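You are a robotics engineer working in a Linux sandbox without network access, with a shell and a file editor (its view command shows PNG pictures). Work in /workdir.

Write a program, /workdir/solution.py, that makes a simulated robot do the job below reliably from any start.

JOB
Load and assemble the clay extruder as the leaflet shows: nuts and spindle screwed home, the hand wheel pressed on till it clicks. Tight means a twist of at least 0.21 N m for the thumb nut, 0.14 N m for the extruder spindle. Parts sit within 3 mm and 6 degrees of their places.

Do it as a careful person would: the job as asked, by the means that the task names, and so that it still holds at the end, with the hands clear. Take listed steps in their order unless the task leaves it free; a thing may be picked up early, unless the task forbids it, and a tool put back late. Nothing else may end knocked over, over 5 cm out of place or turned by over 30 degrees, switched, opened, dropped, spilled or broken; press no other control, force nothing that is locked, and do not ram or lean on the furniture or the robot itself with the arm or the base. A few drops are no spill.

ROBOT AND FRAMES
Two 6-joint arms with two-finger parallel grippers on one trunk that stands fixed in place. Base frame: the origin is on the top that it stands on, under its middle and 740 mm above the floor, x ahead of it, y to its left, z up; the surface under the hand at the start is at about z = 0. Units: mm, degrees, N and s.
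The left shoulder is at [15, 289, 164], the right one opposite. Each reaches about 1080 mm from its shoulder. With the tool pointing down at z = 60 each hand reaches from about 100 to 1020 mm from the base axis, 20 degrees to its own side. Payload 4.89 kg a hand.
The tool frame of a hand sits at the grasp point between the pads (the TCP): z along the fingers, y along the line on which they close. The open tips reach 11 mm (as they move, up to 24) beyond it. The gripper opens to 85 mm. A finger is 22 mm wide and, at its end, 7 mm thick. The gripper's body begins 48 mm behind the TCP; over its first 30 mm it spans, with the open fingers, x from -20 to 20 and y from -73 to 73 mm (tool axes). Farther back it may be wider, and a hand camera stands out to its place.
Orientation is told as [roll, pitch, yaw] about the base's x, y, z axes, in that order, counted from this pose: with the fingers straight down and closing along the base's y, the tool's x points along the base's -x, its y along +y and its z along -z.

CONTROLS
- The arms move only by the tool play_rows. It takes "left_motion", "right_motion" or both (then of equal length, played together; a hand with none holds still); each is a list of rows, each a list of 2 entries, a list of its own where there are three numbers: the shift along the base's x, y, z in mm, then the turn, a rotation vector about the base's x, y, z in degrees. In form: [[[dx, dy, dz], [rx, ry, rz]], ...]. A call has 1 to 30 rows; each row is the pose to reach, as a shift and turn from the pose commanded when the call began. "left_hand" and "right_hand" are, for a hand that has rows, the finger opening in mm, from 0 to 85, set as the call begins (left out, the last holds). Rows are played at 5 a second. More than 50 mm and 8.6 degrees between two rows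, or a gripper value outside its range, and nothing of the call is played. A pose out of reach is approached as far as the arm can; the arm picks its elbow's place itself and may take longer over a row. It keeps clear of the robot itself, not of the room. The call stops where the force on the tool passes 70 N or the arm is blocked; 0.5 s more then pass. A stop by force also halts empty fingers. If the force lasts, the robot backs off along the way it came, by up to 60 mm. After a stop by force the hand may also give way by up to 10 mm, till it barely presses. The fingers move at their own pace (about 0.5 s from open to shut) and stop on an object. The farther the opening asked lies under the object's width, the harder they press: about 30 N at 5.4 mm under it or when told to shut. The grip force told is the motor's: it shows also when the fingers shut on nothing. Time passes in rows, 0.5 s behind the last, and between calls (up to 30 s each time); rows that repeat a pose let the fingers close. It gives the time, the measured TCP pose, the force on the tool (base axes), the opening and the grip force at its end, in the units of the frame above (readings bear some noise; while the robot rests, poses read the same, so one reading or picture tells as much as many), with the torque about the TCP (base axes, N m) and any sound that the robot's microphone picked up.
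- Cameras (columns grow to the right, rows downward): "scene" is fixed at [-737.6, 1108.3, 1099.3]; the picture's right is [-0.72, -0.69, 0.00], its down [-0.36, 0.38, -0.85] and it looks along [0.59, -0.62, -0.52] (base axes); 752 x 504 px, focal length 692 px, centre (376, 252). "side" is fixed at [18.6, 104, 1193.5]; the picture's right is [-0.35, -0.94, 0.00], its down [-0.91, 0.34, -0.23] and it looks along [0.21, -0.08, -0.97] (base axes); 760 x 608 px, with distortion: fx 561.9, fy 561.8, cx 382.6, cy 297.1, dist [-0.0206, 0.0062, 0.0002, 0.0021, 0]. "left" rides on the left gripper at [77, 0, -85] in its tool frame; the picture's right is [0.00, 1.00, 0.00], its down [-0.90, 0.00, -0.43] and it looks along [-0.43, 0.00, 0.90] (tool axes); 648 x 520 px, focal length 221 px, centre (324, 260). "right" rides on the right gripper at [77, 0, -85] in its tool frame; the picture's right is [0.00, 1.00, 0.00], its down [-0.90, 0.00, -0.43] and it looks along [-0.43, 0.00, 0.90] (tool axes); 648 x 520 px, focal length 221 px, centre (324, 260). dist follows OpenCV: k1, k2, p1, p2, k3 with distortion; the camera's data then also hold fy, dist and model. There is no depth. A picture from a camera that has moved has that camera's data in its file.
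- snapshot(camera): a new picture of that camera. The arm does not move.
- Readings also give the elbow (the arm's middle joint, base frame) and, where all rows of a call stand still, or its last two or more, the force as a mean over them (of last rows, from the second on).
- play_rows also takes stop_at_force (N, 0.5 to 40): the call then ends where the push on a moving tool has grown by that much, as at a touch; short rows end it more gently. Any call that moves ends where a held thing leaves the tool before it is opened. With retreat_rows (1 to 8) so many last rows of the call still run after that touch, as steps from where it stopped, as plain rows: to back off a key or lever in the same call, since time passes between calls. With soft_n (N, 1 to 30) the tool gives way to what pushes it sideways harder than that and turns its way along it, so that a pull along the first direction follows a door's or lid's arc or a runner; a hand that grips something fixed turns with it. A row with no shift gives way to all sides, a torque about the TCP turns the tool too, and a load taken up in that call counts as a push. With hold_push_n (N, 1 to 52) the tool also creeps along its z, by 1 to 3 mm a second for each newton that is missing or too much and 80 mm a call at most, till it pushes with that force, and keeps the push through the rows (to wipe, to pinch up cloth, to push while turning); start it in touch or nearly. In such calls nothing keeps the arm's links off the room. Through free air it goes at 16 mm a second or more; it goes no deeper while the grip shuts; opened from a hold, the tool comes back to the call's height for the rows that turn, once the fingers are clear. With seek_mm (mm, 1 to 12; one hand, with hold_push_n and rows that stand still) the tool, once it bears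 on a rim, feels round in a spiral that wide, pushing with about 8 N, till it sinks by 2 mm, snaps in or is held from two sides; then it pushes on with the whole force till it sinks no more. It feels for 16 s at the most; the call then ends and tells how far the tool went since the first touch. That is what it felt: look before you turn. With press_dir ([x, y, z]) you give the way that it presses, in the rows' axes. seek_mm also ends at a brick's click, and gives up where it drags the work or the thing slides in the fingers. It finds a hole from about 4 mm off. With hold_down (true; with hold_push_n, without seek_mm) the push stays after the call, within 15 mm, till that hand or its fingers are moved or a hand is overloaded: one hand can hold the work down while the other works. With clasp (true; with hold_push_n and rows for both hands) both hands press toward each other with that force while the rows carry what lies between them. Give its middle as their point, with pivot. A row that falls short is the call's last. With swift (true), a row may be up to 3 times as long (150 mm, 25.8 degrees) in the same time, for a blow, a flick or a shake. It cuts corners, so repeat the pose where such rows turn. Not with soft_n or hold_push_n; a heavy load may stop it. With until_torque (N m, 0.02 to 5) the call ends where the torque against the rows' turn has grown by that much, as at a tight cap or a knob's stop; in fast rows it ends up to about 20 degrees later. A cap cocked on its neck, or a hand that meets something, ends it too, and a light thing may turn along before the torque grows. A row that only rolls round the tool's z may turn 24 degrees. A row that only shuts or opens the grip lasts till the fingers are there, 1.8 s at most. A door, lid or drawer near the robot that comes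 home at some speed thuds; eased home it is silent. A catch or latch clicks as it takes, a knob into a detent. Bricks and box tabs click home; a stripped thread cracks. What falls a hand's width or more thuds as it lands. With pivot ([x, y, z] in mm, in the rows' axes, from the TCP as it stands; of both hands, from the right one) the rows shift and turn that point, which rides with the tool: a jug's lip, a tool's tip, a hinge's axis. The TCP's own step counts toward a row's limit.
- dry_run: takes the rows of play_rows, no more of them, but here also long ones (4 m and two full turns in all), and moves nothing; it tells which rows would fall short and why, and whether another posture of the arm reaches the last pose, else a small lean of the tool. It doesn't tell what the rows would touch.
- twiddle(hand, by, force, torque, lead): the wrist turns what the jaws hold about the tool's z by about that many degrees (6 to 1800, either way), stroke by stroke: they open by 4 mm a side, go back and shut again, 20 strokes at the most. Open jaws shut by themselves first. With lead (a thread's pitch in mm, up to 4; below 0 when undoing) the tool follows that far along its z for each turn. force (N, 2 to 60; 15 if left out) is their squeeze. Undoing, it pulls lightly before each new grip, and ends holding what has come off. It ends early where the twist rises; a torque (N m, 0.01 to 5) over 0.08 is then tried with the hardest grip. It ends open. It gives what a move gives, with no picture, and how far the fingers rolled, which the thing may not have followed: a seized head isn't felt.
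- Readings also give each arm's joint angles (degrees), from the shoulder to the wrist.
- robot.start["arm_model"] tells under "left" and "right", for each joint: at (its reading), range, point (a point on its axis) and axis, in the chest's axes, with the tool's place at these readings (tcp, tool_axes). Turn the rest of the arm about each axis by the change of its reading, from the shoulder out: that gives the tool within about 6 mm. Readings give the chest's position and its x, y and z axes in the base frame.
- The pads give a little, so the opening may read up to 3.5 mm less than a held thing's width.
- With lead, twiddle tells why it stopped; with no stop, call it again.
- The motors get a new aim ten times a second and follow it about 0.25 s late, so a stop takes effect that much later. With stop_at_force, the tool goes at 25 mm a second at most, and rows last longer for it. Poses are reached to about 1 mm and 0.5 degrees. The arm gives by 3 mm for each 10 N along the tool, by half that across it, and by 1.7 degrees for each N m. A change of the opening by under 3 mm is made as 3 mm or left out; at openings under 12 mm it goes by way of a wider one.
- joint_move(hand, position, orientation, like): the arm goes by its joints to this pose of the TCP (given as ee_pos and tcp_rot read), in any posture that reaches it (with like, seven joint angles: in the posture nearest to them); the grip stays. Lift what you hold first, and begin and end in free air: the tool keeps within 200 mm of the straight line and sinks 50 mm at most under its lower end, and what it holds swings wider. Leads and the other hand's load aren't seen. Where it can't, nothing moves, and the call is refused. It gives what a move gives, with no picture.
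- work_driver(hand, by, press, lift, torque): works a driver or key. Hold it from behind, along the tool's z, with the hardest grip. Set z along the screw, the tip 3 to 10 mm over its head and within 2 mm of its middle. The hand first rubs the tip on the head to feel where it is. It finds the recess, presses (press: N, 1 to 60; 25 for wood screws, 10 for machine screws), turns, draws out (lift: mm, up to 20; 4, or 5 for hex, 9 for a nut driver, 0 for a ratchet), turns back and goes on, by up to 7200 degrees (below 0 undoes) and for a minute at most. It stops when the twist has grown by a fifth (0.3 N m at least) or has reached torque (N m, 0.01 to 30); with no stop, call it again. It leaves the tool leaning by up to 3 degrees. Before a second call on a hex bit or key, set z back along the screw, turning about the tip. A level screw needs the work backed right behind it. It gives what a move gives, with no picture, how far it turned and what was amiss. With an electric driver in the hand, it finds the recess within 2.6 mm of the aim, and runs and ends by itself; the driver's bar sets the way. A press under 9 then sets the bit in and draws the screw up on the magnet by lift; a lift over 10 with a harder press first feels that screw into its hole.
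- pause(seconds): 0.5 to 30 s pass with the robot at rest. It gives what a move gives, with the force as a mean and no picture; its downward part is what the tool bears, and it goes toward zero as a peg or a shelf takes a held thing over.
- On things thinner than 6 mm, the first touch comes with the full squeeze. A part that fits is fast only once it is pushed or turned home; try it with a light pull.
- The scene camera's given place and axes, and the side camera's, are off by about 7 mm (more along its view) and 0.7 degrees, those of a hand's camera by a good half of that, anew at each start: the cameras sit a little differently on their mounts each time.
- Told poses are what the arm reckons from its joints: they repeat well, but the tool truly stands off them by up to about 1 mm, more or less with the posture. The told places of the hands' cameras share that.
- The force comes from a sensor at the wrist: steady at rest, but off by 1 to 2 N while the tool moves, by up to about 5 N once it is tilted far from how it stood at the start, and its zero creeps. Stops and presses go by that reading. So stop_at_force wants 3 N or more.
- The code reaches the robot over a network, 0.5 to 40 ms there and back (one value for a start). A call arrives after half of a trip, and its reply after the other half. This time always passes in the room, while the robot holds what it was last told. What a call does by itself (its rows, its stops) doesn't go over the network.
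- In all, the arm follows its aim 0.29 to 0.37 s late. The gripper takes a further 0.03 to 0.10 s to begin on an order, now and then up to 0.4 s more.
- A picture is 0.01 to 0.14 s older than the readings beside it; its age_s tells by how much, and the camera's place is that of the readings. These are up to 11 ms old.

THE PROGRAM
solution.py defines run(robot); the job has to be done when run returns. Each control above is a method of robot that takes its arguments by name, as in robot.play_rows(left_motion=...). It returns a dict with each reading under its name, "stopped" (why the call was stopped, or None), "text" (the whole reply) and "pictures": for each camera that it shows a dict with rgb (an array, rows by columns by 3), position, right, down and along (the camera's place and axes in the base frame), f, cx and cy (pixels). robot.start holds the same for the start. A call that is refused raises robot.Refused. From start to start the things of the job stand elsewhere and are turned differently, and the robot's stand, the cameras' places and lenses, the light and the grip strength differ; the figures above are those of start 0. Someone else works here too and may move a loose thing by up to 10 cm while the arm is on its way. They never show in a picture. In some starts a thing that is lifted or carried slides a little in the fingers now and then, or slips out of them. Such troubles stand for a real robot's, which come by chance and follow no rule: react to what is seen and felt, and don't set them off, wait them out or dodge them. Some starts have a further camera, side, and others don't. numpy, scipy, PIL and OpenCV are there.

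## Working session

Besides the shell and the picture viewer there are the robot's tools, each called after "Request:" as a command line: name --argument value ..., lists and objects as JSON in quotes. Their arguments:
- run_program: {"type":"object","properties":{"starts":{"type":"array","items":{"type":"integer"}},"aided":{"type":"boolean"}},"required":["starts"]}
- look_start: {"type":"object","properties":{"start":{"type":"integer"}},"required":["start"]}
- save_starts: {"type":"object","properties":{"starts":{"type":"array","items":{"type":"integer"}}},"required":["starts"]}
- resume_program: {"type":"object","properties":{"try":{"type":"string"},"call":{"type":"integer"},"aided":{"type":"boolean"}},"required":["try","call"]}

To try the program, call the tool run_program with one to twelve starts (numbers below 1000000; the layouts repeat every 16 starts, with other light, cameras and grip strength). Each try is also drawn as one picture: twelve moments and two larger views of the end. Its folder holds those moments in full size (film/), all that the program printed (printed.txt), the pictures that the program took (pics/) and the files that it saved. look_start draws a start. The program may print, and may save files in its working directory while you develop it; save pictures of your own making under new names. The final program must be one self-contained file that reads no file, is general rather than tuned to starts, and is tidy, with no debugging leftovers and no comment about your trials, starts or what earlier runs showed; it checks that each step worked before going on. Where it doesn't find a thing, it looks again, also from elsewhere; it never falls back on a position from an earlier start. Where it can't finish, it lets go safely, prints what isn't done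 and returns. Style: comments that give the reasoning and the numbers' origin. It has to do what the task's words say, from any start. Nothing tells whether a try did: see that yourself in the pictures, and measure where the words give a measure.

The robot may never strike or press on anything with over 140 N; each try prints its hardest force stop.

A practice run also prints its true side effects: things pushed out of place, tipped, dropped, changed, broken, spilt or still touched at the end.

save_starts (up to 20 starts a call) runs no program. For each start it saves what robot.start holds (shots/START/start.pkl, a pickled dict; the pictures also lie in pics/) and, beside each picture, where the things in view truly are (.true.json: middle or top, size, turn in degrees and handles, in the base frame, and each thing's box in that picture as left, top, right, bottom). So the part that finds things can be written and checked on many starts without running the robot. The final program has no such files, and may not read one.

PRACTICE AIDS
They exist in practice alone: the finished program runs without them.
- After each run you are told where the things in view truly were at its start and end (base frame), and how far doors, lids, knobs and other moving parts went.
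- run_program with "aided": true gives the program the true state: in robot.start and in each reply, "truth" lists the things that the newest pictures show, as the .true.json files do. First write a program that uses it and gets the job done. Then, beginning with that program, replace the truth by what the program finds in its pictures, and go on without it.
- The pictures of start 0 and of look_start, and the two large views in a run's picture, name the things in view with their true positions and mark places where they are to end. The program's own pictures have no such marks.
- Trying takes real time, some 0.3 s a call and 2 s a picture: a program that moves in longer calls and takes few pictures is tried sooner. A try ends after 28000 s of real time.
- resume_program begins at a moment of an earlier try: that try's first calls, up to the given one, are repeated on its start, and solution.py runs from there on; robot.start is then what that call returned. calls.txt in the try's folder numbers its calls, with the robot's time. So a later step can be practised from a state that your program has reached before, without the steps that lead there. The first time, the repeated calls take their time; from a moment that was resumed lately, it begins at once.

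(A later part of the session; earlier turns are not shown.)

Request:
run_program --starts '[30005,30006,30007,30008,30009,30010,30011,30012,30013,30014,30015,30016]' --aided false

```text
start 30005: the program ran to its end; ended at 1430 s after 1073 calls; force stops 0; side effects: none; picture: runs/030_start30005/film.png
truly, at the start (base frame, mm): star die middle [94.0, -61.0, 6.0], turned 50.0 degrees; extruder barrel middle [289.0, 207.0, 37.0], turned -134.0 degrees; pink clay billet middle [368.0, -2.0, 11.0], turned 40.0 degrees; yellow clay billet middle [149.0, 218.0, 11.0], turned 93.0 degrees; extruder piston middle [130.0, 53.0, 10.0], turned -71.0 degrees; extruder yoke middle [461.0, -206.0, 5.0], turned 178.0 degrees; thumb nut middle [234.0, -101.0, 8.0], turned -159.0 degrees; thumb nut middle [439.0, 64.0, 8.0], turned 9.0 degrees; extruder spindle middle [303.0, -126.0, 11.0], turned -127.0 degrees; hand wheel middle [143.0, -167.0, 10.0], turned -142.0 degrees; leaflet middle [509.0, 419.0, 133.0], turned -92.0 degrees; spindle rest middle [245.0, -270.0, 12.0], turned -90.0 degrees
truly, at the end (base frame, mm): star die middle [265.0, 65.0, 69.0], turned 161.0 degrees; extruder barrel middle [265.0, 65.0, 103.0], turned -164.0 degrees; pink clay billet middle [267.0, 65.0, 86.0], turned 76.0 degrees; yellow clay billet middle [266.0, 66.0, 108.0], turned 92.0 degrees; extruder piston middle [266.0, 66.0, 129.0], turned -101.0 degrees; extruder yoke middle [266.0, 64.0, 145.0], turned -90.0 degrees; thumb nut middle [265.0, 15.0, 158.0], turned -159.0 degrees; thumb nut middle [265.0, 115.0, 158.0], turned -5.0 degrees; extruder spindle middle [266.0, 64.0, 175.0], turned -141.0 degrees; hand wheel middle [266.0, 64.0, 209.0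], turned -136.0 degrees; leaflet middle [509.0, 419.0, 133.0], turned -92.0 degrees; blue clay billet middle [285.0, 390.0, 11.0], turned -90.0 degrees; spindle rest middle [245.0, -270.0, 12.0], turned -90.0 degrees; ribbon die middle [185.0, 285.0, 6.0], turned -90.0 degrees
Trying again: the yellow billet isn't where it was seen.
The extruder is loaded and assembled.

start 30006: the program ran to its end; ended at 1318 s after 639 calls; force stops 0; side effects: none; picture: runs/030_start30006/film.png
truly, at the start (base frame, mm): star die middle [398.0, 174.0, 6.0], turned -119.0 degrees; extruder barrel middle [307.0, 300.0, 37.0], turned 75.0 degrees; pink clay billet middle [106.0, 111.0, 11.0], turned -105.0 degrees; yellow clay billet middle [389.0, 268.0, 11.0], turned 170.0 degrees; extruder piston middle [242.0, 221.0, 10.0], turned -45.0 degrees; extruder yoke middle [352.0, -136.0, 5.0], turned 156.0 degrees; thumb nut middle [226.0, 146.0, 8.0], turned -19.0 degrees; thumb nut middle [161.0, 45.0, 8.0], turned 142.0 degrees; extruder spindle middle [211.0, -150.0, 11.0], turned -162.0 degrees; hand wheel middle [484.0, -38.0, 10.0], turned -175.0 degrees; leaflet middle [596.0, 356.0, 133.0], turned -97.0 degrees; blue clay billet middle [335.0, 440.0, 11.0], turned -90.0 degrees
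truly, at the end (base frame, mm): star die middle [315.0, 115.0, 69.0], turned 22.0 degrees; extruder barrel middle [315.0, 115.0, 103.0], turned 14.0 degrees; pink clay billet middle [314.0, 114.0, 86.0], turned -91.0 degrees; yellow clay billet middle [315.0, 115.0, 108.0], turned 125.0 degrees; extruder piston middle [316.0, 115.0, 129.0], turned -79.0 degrees; extruder yoke middle [315.0, 115.0, 145.0], turned -90.0 degrees; thumb nut middle [315.0, 65.0, 158.0], turned -96.0 degrees; thumb nut middle [315.0, 165.0, 158.0], turned 157.0 degrees; extruder spindle middle [315.0, 115.0, 175.0], turned -113.0 degrees; hand wheel middle [315.0, 115.0, 209.0], turned -151.0 degrees; leaflet middle [596.0, 356.0, 133.0], turned -97.0 degrees; blue clay billet middle [335.0, 440.0, 11.0], turned -90.0 degrees; ribbon die middle [235.0, 335.0, 6.0], turned -90.0 degrees; spindle rest middle [295.0, -220.0, 12.0], turned -90.0 degrees
Trying again: the fingers didn't get the star die.
The extruder is loaded and assembled.

start 30007: the program ran to its end; ended at 1354 s after 798 calls; force stops 0; side effects: none; picture: runs/030_start30007/film.png
truly, at the start (base frame, mm): star die middle [129.0, 34.0, 6.0], turned -66.0 degrees; extruder barrel middle [349.0, 209.0, 37.0], turned -77.0 degrees; pink clay billet middle [166.0, 200.0, 11.0], turned -73.0 degrees; yellow clay billet middle [382.0, -140.0, 11.0], turned -164.0 degrees; extruder piston middle [559.0, -206.0, 10.0], turned -46.0 degrees; extruder yoke middle [493.0, -56.0, 5.0], turned -13.0 degrees; thumb nut middle [207.0, 84.0, 8.0], turned 55.0 degrees; thumb nut middle [209.0, -3.0, 8.0], turned -146.0 degrees; extruder spindle middle [188.0, -234.0, 11.0], turned -117.0 degrees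; hand wheel middle [208.0, -80.0, 10.0], turned 8.0 degrees; leaflet middle [593.0, 276.0, 133.0], turned -86.0 degrees; spindle rest middle [295.0, -320.0, 12.0], turned -90.0 degrees; blue clay billet middle [335.0, 340.0, 11.0], turned -90.0 degrees
truly, at the end (base frame, mm): star die middle [314.0, 15.0, 69.0], turned 1.0 degrees; extruder barrel middle [314.0, 15.0, 103.0], turned -122.0 degrees; pink clay billet middle [316.0, 16.0, 86.0], turned -90.0 degrees; yellow clay billet middle [315.0, 14.0, 108.0], turned -144.0 degrees; extruder piston middle [314.0, 16.0, 129.0], turned -14.0 degrees; extruder yoke middle [315.0, 14.0, 145.0], turned -90.0 degrees; thumb nut middle [315.0, 65.0, 158.0], turned 52.0 degrees; thumb nut middle [315.0, -35.0, 158.0], turned -165.0 degrees; extruder spindle middle [315.0, 14.0, 175.0], turned -141.0 degrees; hand wheel middle [315.0, 14.0, 209.0], turned 2.0 degrees; blue clay billet middle [335.0, 340.0, 11.0], turned -90.0 degrees; leaflet middle [593.0, 276.0, 133.0], turned -86.0 degrees; spindle rest middle [295.0, -320.0, 12.0], turned -90.0 degrees; ribbon die middle [235.0, 235.0, 6.0], turned -90.0 degrees
Trying again: the fingers didn't get the yoke.
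The extruder is loaded and assembled.

start 30008: the program ran to its end; ended at 1586 s after 959 calls; force stops 0; side effects: none; picture: runs/030_start30008/film.png
truly, at the start (base frame, mm): star die middle [116.0, 228.0, 6.0], turned 55.0 degrees; extruder barrel middle [395.0, 171.0, 37.0], turned 107.0 degrees; pink clay billet middle [379.0, 82.0, 11.0], turned -138.0 degrees; yellow clay billet middle [132.0, 3.0, 11.0], turned 95.0 degrees; extruder piston middle [277.0, -141.0, 10.0], turned 171.0 degrees; extruder yoke middle [404.0, -181.0, 5.0], turned -105.0 degrees; thumb nut middle [172.0, 125.0, 8.0], turned 86.0 degrees; thumb nut middle [291.0, -237.0, 8.0], turned 66.0 degrees; extruder spindle middle [196.0, -134.0, 11.0], turned 177.0 degrees; hand wheel middle [402.0, -59.0, 10.0], turned -106.0 degrees; leaflet middle [563.0, 283.0, 133.0], turned -90.0 degrees; blue clay billet middle [285.0, 340.0, 11.0], turned -90.0 degrees
truly, at the end (base frame, mm): star die middle [265.0, 15.0, 69.0], turned 39.0 degrees; extruder barrel middle [265.0, 15.0, 103.0], turned 62.0 degrees; pink clay billet middle [264.0, 15.0, 86.0], turned -144.0 degrees; yellow clay billet middle [265.0, 16.0, 108.0], turned 98.0 degrees; extruder piston middle [265.0, 15.0, 129.0], turned -171.0 degrees; extruder yoke middle [265.0, 15.0, 145.0], turned 90.0 degrees; thumb nut middle [265.0, -35.0, 158.0], turned 73.0 degrees; thumb nut middle [265.0, 65.0, 158.0], turned 33.0 degrees; extruder spindle middle [265.0, 15.0, 175.0], turned -130.0 degrees; hand wheel middle [265.0, 15.0, 209.0], turned -90.0 degrees; leaflet middle [563.0, 283.0, 133.0], turned -90.0 degrees; blue clay billet middle [285.0, 340.0, 11.0], turned -90.0 degrees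; spindle rest middle [245.0, -320.0, 12.0], turned -90.0 degrees; ribbon die middle [185.0, 235.0, 6.0], turned -90.0 degrees
Trying again: the yoke slipped out of the fingers.
Trying again: the spindle slipped out of the fingers.
The extruder is loaded and assembled.

start 30009: the program ran to its end; ended at 1174 s after 546 calls; force stops 0; side effects: none; picture: runs/030_start30009/film.png
truly, at the start (base frame, mm): star die middle [431.0, 27.0, 6.0], turned 40.0 degrees; extruder barrel middle [429.0, 126.0, 37.0], turned 69.0 degrees; pink clay billet middle [148.0, 124.0, 11.0], turned 52.0 degrees; yellow clay billet middle [414.0, 384.0, 11.0], turned 37.0 degrees; extruder piston middle [220.0, 90.0, 10.0], turned -114.0 degrees; extruder yoke middle [158.0, 16.0, 5.0], turned 98.0 degrees; thumb nut middle [116.0, -117.0, 8.0], turned 139.0 degrees; thumb nut middle [406.0, -76.0, 8.0], turned -35.0 degrees; extruder spindle middle [384.0, -274.0, 11.0], turned -27.0 degrees; hand wheel middle [328.0, -37.0, 10.0], turned -149.0 degrees; leaflet middle [566.0, 404.0, 133.0], turned -94.0 degrees; spindle rest middle [295.0, -220.0, 12.0], turned -90.0 degrees
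truly, at the end (base frame, mm): star die middle [315.0, 115.0, 69.0], turned 27.0 degrees; extruder barrel middle [316.0, 115.0, 103.0], turned 9.0 degrees; pink clay billet middle [315.0, 115.0, 86.0], turned 59.0 degrees; yellow clay billet middle [315.0, 115.0, 108.0], turned -23.0 degrees; extruder piston middle [315.0, 115.0, 129.0], turned -125.0 degrees; extruder yoke middle [315.0, 115.0, 145.0], turned 90.0 degrees; thumb nut middle [315.0, 165.0, 158.0], turned 151.0 degrees; thumb nut middle [315.0, 65.0, 158.0], turned 8.0 degrees; extruder spindle middle [315.0, 115.0, 175.0], turned -116.0 degrees; hand wheel middle [315.0, 115.0, 209.0], turned -151.0 degrees; leaflet middle [566.0, 404.0, 133.0], turned -94.0 degrees; blue clay billet middle [335.0, 440.0, 11.0], turned -90.0 degrees; ribbon die middle [235.0, 335.0, 6.0], turned -90.0 degrees; spindle rest middle [295.0, -220.0, 12.0], turned -90.0 degrees
The extruder is loaded and assembled.

start 30010: the program ran to its end; ended at 1233 s after 595 calls; force stops 0; side effects: none; picture: runs/030_start30010/film.png
truly, at the start (base frame, mm): star die middle [184.0, -117.0, 6.0], turned 108.0 degrees; extruder barrel middle [158.0, 351.0, 37.0], turned -40.0 degrees; pink clay billet middle [319.0, 156.0, 11.0], turned -138.0 degrees; yellow clay billet middle [389.0, 222.0, 11.0], turned 163.0 degrees; extruder piston middle [249.0, -184.0, 10.0], turned -61.0 degrees; extruder yoke middle [366.0, -285.0, 5.0], turned -77.0 degrees; thumb nut middle [290.0, -258.0, 8.0], turned -18.0 degrees; thumb nut middle [253.0, -67.0, 8.0], turned -118.0 degrees; extruder spindle middle [503.0, -171.0, 11.0], turned -150.0 degrees; hand wheel middle [356.0, -139.0, 10.0], turned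 31.0 degrees; leaflet middle [555.0, 217.0, 133.0], turned -95.0 degrees; spindle rest middle [295.0, -320.0, 12.0], turned -90.0 degrees
truly, at the end (base frame, mm): star die middle [315.0, 15.0, 69.0], turned -171.0 degrees; extruder barrel middle [315.0, 16.0, 103.0], turned -84.0 degrees; pink clay billet middle [315.0, 14.0, 86.0], turned -150.0 degrees; yellow clay billet middle [315.0, 14.0, 108.0], turned 132.0 degrees; extruder piston middle [315.0, 16.0, 129.0], turned -46.0 degrees; extruder yoke middle [315.0, 15.0, 145.0], turned 90.0 degrees; thumb nut middle [315.0, 65.0, 158.0], turned -35.0 degrees; thumb nut middle [315.0, -35.0, 158.0], turned -102.0 degrees; extruder spindle middle [315.0, 15.0, 175.0], turned -115.0 degrees; hand wheel middle [315.0, 15.0, 209.0], turned 48.0 degrees; blue clay billet middle [335.0, 340.0, 11.0], turned -90.0 degrees; spindle rest middle [295.0, -320.0, 12.0], turned -90.0 degrees; leaflet middle [555.0, 217.0, 133.0], turned -95.0 degrees; ribbon die middle [235.0, 235.0, 6.0], turned -90.0 degrees
The extruder is loaded and assembled.

start 30011: the program ran to its end; ended at 1425 s after 909 calls; force stops 0; side effects: none; picture: runs/030_start30011/film.png
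truly, at the start (base frame, mm): star die middle [178.0, 396.0, 6.0], turned -25.0 degrees; extruder barrel middle [-7.0, 156.0, 37.0], turned -9.0 degrees; pink clay billet middle [70.0, 104.0, 11.0], turned -120.0 degrees; yellow clay billet middle [250.0, 214.0, 11.0], turned -41.0 degrees; extruder piston middle [181.0, 144.0, 10.0], turned -172.0 degrees; extruder yoke middle [408.0, -40.0, 5.0], turned -7.0 degrees; thumb nut middle [401.0, -339.0, 8.0], turned -78.0 degrees; thumb nut middle [245.0, -412.0, 8.0], turned -102.0 degrees; extruder spindle middle [241.0, -210.0, 11.0], turned -39.0 degrees; hand wheel middle [190.0, -116.0, 10.0], turned -86.0 degrees; leaflet middle [472.0, 243.0, 133.0], turned -87.0 degrees; blue clay billet middle [285.0, 340.0, 11.0], turned -90.0 degrees
truly, at the end (base frame, mm): star die middle [265.0, 15.0, 69.0], turned 56.0 degrees; extruder barrel middle [265.0, 15.0, 103.0], turned 4.0 degrees; pink clay billet middle [265.0, 15.0, 86.0], turned -95.0 degrees; yellow clay billet middle [265.0, 16.0, 108.0], turned -69.0 degrees; extruder piston middle [265.0, 15.0, 129.0], turned -169.0 degrees; extruder yoke middle [265.0, 16.0, 145.0], turned -90.0 degrees; thumb nut middle [265.0, -35.0, 158.0], turned -48.0 degrees; extruder spindle middle [265.0, 16.0, 175.0], turned -120.0 degrees; hand wheel middle [265.0, 16.0, 209.0], turned -74.0 degrees; leaflet middle [472.0, 243.0, 133.0], turned -87.0 degrees; blue clay billet middle [285.0, 340.0, 11.0], turned -90.0 degrees; spindle rest middle [245.0, -320.0, 12.0], turned -90.0 degrees; ribbon die middle [185.0, 235.0, 6.0], turned -90.0 degrees
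Trying again: the thumb nut slipped out of the fingers.
The extruder is loaded and assembled.

start 30012: the program ran to its end; ended at 1598 s after 864 calls; force stops 0; side effects: none; picture: runs/030_start30012/film.png
truly, at the start (base frame, mm): star die middle [412.0, 265.0, 6.0], turned 113.0 degrees; extruder barrel middle [308.0, 321.0, 37.0], turned 55.0 degrees; pink clay billet middle [226.0, 130.0, 11.0], turned 180.0 degrees; yellow clay billet middle [450.0, 103.0, 11.0], turned -83.0 degrees; extruder piston middle [317.0, -308.0, 10.0], turned 21.0 degrees; extruder yoke middle [287.0, -27.0, 5.0], turned -162.0 degrees; thumb nut middle [449.0, -80.0, 8.0], turned 169.0 degrees; thumb nut middle [271.0, -137.0, 8.0], turned -109.0 degrees; extruder spindle middle [224.0, -298.0, 11.0], turned 163.0 degrees; hand wheel middle [203.0, 58.0, 10.0], turned 51.0 degrees; leaflet middle [582.0, 413.0, 133.0], turned -86.0 degrees; spindle rest middle [295.0, -220.0, 12.0], turned -90.0 degrees
truly, at the end (base frame, mm): star die middle [315.0, 115.0, 69.0], turned 58.0 degrees; extruder barrel middle [315.0, 115.0, 103.0], turned -20.0 degrees; pink clay billet middle [315.0, 113.0, 86.0], turned 97.0 degrees; yellow clay billet middle [315.0, 113.0, 108.0], turned -102.0 degrees; extruder piston middle [315.0, 114.0, 129.0], turned 92.0 degrees; extruder yoke middle [315.0, 115.0, 145.0], turned 90.0 degrees; thumb nut middle [315.0, 165.0, 158.0], turned -98.0 degrees; thumb nut middle [315.0, 65.0, 158.0], turned -128.0 degrees; extruder spindle middle [315.0, 115.0, 175.0], turned -116.0 degrees; hand wheel middle [315.0, 115.0, 209.0], turned 91.0 degrees; leaflet middle [582.0, 413.0, 133.0], turned -86.0 degrees; blue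 clay billet middle [335.0, 440.0, 11.0], turned -90.0 degrees; ribbon die middle [235.0, 335.0, 6.0], turned -90.0 degrees; spindle rest middle [295.0, -220.0, 12.0], turned -90.0 degrees
Trying again: the yoke slipped out of the fingers.
Trying again: the right hand was stopped on its way: stopped in row 4 (right hand): the held thing left the tool; the commanded pose is now the measured one.
Trying again: the hand wheel doesn't find its way in.
The extruder is loaded and assembled.

start 30013: the program ran to its end; ended at 1156 s after 578 calls; force stops 0; side effects: none; picture: runs/030_start30013/film.png
truly, at the start (base frame, mm): star die middle [187.0, 70.0, 6.0], turned 53.0 degrees; extruder barrel middle [385.0, 148.0, 37.0], turned 134.0 degrees; pink clay billet middle [168.0, 234.0, 11.0], turned 9.0 degrees; yellow clay billet middle [274.0, 171.0, 11.0], turned -94.0 degrees; extruder piston middle [145.0, -85.0, 10.0], turned 74.0 degrees; extruder yoke middle [283.0, -207.0, 5.0], turned -88.0 degrees; thumb nut middle [431.0, -256.0, 8.0], turned 3.0 degrees; thumb nut middle [186.0, -7.0, 8.0], turned 121.0 degrees; extruder spindle middle [528.0, -156.0, 11.0], turned 40.0 degrees; hand wheel middle [54.0, -173.0, 10.0], turned 89.0 degrees; leaflet middle [542.0, 204.0, 133.0], turned -91.0 degrees; spindle rest middle [295.0, -320.0, 12.0], turned -90.0 degrees; blue clay billet middle [335.0, 340.0, 11.0], turned -90.0 degrees
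truly, at the end (base frame, mm): star die middle [315.0, 15.0, 69.0], turned 41.0 degrees; extruder barrel middle [315.0, 15.0, 103.0], turned 90.0 degrees; pink clay billet middle [314.0, 15.0, 86.0], turned -23.0 degrees; yellow clay billet middle [315.0, 15.0, 108.0], turned -99.0 degrees; extruder piston middle [315.0, 16.0, 129.0], turned 44.0 degrees; extruder yoke middle [316.0, 15.0, 145.0], turned -90.0 degrees; thumb nut middle [315.0, 65.0, 158.0], turned 50.0 degrees; thumb nut middle [315.0, -35.0, 158.0], turned 91.0 degrees; extruder spindle middle [316.0, 15.0, 175.0], turned -113.0 degrees; hand wheel middle [316.0, 15.0, 209.0], turned 75.0 degrees; blue clay billet middle [335.0, 340.0, 11.0], turned -90.0 degrees; spindle rest middle [295.0, -320.0, 12.0], turned -90.0 degrees; leaflet middle [542.0, 204.0, 133.0], turned -91.0 degrees; ribbon die middle [235.0, 235.0, 6.0], turned -90.0 degrees
The extruder is loaded and assembled.

start 30014: the program ran to its end; ended at 1453 s after 930 calls; force stops 0; side effects: none; picture: runs/030_start30014/film.png
truly, at the start (base frame, mm): star die middle [202.0, 62.0, 6.0], turned 168.0 degrees; extruder barrel middle [379.0, 68.0, 37.0], turned -103.0 degrees; pink clay billet middle [281.0, 349.0, 11.0], turned -64.0 degrees; yellow clay billet middle [134.0, 197.0, 11.0], turned -178.0 degrees; extruder piston middle [397.0, -298.0, 10.0], turned -105.0 degrees; extruder yoke middle [489.0, -36.0, 5.0], turned -130.0 degrees; thumb nut middle [353.0, -185.0, 8.0], turned -16.0 degrees; thumb nut middle [323.0, -250.0, 8.0], turned -39.0 degrees; extruder spindle middle [269.0, -168.0, 11.0], turned 16.0 degrees; hand wheel middle [185.0, -44.0, 10.0], turned 113.0 degrees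; leaflet middle [608.0, 278.0, 133.0], turned -95.0 degrees; blue clay billet middle [335.0, 290.0, 11.0], turned -90.0 degrees; spindle rest middle [295.0, -370.0, 12.0], turned -90.0 degrees; ribbon die middle [235.0, 185.0, 6.0], turned -90.0 degrees
truly, at the end (base frame, mm): star die middle [315.0, -35.0, 69.0], turned 156.0 degrees; extruder barrel middle [315.0, -35.0, 103.0], turned -163.0 degrees; pink clay billet middle [314.0, -35.0, 86.0], turned -111.0 degrees; yellow clay billet middle [315.0, -36.0, 108.0], turned -180.0 degrees; extruder piston middle [315.0, -35.0, 129.0], turned -60.0 degrees; extruder yoke middle [315.0, -34.0, 145.0], turned 90.0 degrees; thumb nut middle [315.0, -85.0, 158.0], turned 8.0 degrees; thumb nut middle [315.0, 15.0, 158.0], turned 17.0 degrees; extruder spindle middle [315.0, -34.0, 175.0], turned -136.0 degrees; hand wheel middle [315.0, -34.0, 209.0], turned 104.0 degrees; spindle rest middle [295.0, -370.0, 12.0], turned -90.0 degrees; leaflet middle [608.0, 278.0, 133.0], turned -95.0 degrees; blue clay billet middle [335.0, 290.0, 11.0], turned -90.0 degrees; ribbon die middle [235.0, 185.0, 6.0], turned -90.0 degrees
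Trying again: the right hand was stopped on its way: stopped in row 3 (right hand): the held thing left the tool; the commanded pose is now the measured one.
Trying again: the yoke slipped out of the fingers.
The extruder is loaded and assembled.

start 30015: the program ran to its end; ended at 1357 s after 799 calls; force stops 0; side effects: none; picture: runs/030_start30015/film.png
truly, at the start (base frame, mm): star die middle [59.0, 75.0, 6.0], turned 171.0 degrees; extruder barrel middle [247.0, 97.0, 37.0], turned 97.0 degrees; pink clay billet middle [282.0, 183.0, 11.0], turned 172.0 degrees; yellow clay billet middle [390.0, -14.0, 11.0], turned -87.0 degrees; extruder piston middle [227.0, -273.0, 10.0], turned 153.0 degrees; extruder yoke middle [525.0, -175.0, 5.0], turned -163.0 degrees; thumb nut middle [264.0, -157.0, 8.0], turned -130.0 degrees; thumb nut middle [338.0, -178.0, 8.0], turned -9.0 degrees; extruder spindle middle [328.0, -110.0, 13.0], turned -83.0 degrees; hand wheel middle [427.0, -80.0, 10.0], turned -171.0 degrees; leaflet middle [449.0, 288.0, 133.0], turned -89.0 degrees
truly, at the end (base frame, mm): star die middle [265.0, -35.0, 69.0], turned -54.0 degrees; extruder barrel middle [265.0, -36.0, 103.0], turned 82.0 degrees; pink clay billet middle [265.0, -35.0, 86.0], turned 148.0 degrees; yellow clay billet middle [265.0, -34.0, 108.0], turned -99.0 degrees; extruder piston middle [265.0, -36.0, 129.0], turned -168.0 degrees; extruder yoke middle [266.0, -36.0, 145.0], turned -90.0 degrees; thumb nut middle [265.0, -85.0, 158.0], turned 52.0 degrees; thumb nut middle [265.0, 15.0, 158.0], turned 45.0 degrees; extruder spindle middle [266.0, -36.0, 175.0], turned -112.0 degrees; hand wheel middle [266.0, -36.0,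 209.0], turned -159.0 degrees; leaflet middle [449.0, 288.0, 133.0], turned -89.0 degrees; spindle rest middle [245.0, -370.0, 12.0], turned -90.0 degrees; blue clay billet middle [285.0, 290.0, 11.0], turned -90.0 degrees
Trying again: the piston slipped out of the fingers.
The extruder is loaded and assembled.

start 30016: the program ran to its end; ended at 1281 s after 679 calls; force stops 0; side effects: none; picture: runs/030_start30016/film.png
truly, at the start (base frame, mm): star die middle [95.0, 28.0, 6.0], turned 18.0 degrees; extruder barrel middle [429.0, 5.0, 37.0], turned -76.0 degrees; pink clay billet middle [293.0, 327.0, 11.0], turned -26.0 degrees; yellow clay billet middle [316.0, 74.0, 11.0], turned 41.0 degrees; extruder piston middle [339.0, -209.0, 10.0], turned 179.0 degrees; extruder yoke middle [496.0, -122.0, 5.0], turned 176.0 degrees; thumb nut middle [235.0, -247.0, 8.0], turned -174.0 degrees; thumb nut middle [403.0, -519.0, 8.0], turned 71.0 degrees; extruder spindle middle [154.0, -136.0, 11.0], turned 167.0 degrees; hand wheel middle [401.0, -296.0, 10.0], turned 28.0 degrees; leaflet middle [603.0, 189.0, 133.0], turned -97.0 degrees; spindle rest middle [295.0, -420.0, 12.0], turned -90.0 degrees; blue clay billet middle [335.0, 240.0, 11.0], turned -90.0 degrees
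truly, at the end (base frame, mm): star die middle [315.0, -85.0, 69.0], turned -110.0 degrees; extruder barrel middle [315.0, -86.0, 103.0], turned -106.0 degrees; pink clay billet middle [315.0, -85.0, 86.0], turned -102.0 degrees; yellow clay billet middle [315.0, -85.0, 108.0], turned 30.0 degrees; extruder piston middle [315.0, -86.0, 129.0], turned 169.0 degrees; extruder yoke middle [314.0, -85.0, 145.0], turned -90.0 degrees; thumb nut middle [315.0, -135.0, 158.0], turned -114.0 degrees; thumb nut middle [315.0, -35.0, 158.0], turned -141.0 degrees; extruder spindle middle [314.0, -85.0, 175.0], turned -159.0 degrees; hand wheel middle [314.0, -85.0, 209.0], turned 63.0 degrees; spindle rest middle [295.0, -420.0, 12.0], turned -90.0 degrees; blue clay billet middle [335.0, 240.0, 11.0], turned -90.0 degrees; leaflet middle [603.0, 189.0, 133.0], turned -97.0 degrees; clay flower middle [265.0, 732.0, 29.0], turned -90.0 degrees
The extruder is loaded and assembled.
```

```bash
cd /workdir && cmp solution.py runs/030_start30016/solution.py && echo "solution.py is the tried version" && python - <<'EOF'
import glob, cv2, numpy as np
tiles=[]
for d in sorted(glob.glob('runs/030_start*')):
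    fs=sorted(glob.glob(d+'/pics/*_*.png'), key=lambda f:int(f.split('/')[-1].split('_')[0]))[-2:]
    for f in fs:
        im=cv2.imread(f); t=cv2.resize(im[130:310,234:414],(210,210),interpolation=cv2.INTER_CUBIC); cv2.putText(t,d[-5:],(2,16),0,0.55,(0,0,255),1); tiles.append(t)
cv2.imwrite('tmp/ends.png',np.vstack([np.hstack(tiles[i:i+6]) for i in range(0,24,6)]))
EOF
cat runs/027*/printed.txt runs/030*/printed.txt | grep -c -E "slipped|left the tool"; cat runs/027*/printed.txt runs/030*/printed.txt | grep -c -E "isn't where|didn't get"; cat runs/027*/printed.txt runs/030*/printed.txt | grep -c "way in"
```

```text
solution.py is the tried version
9
4
1
```

View /workdir/tmp/ends.png

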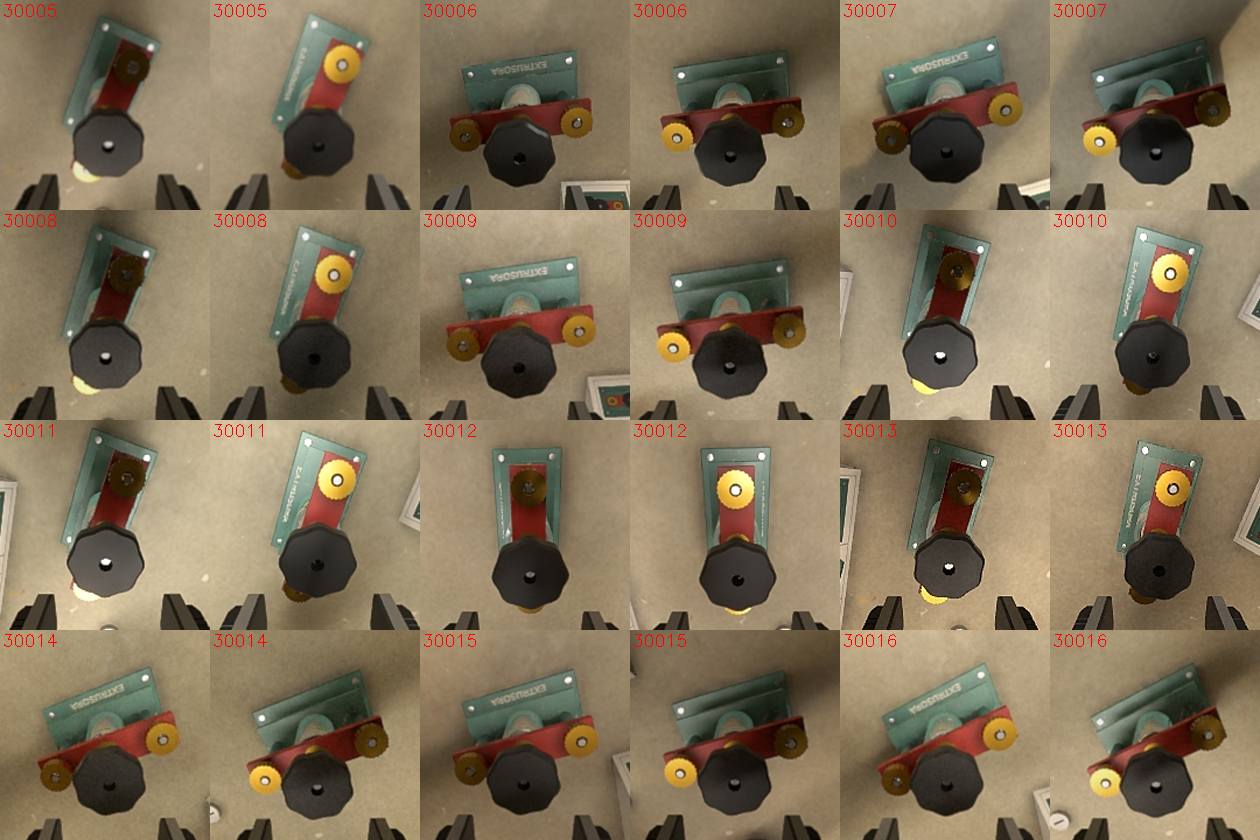

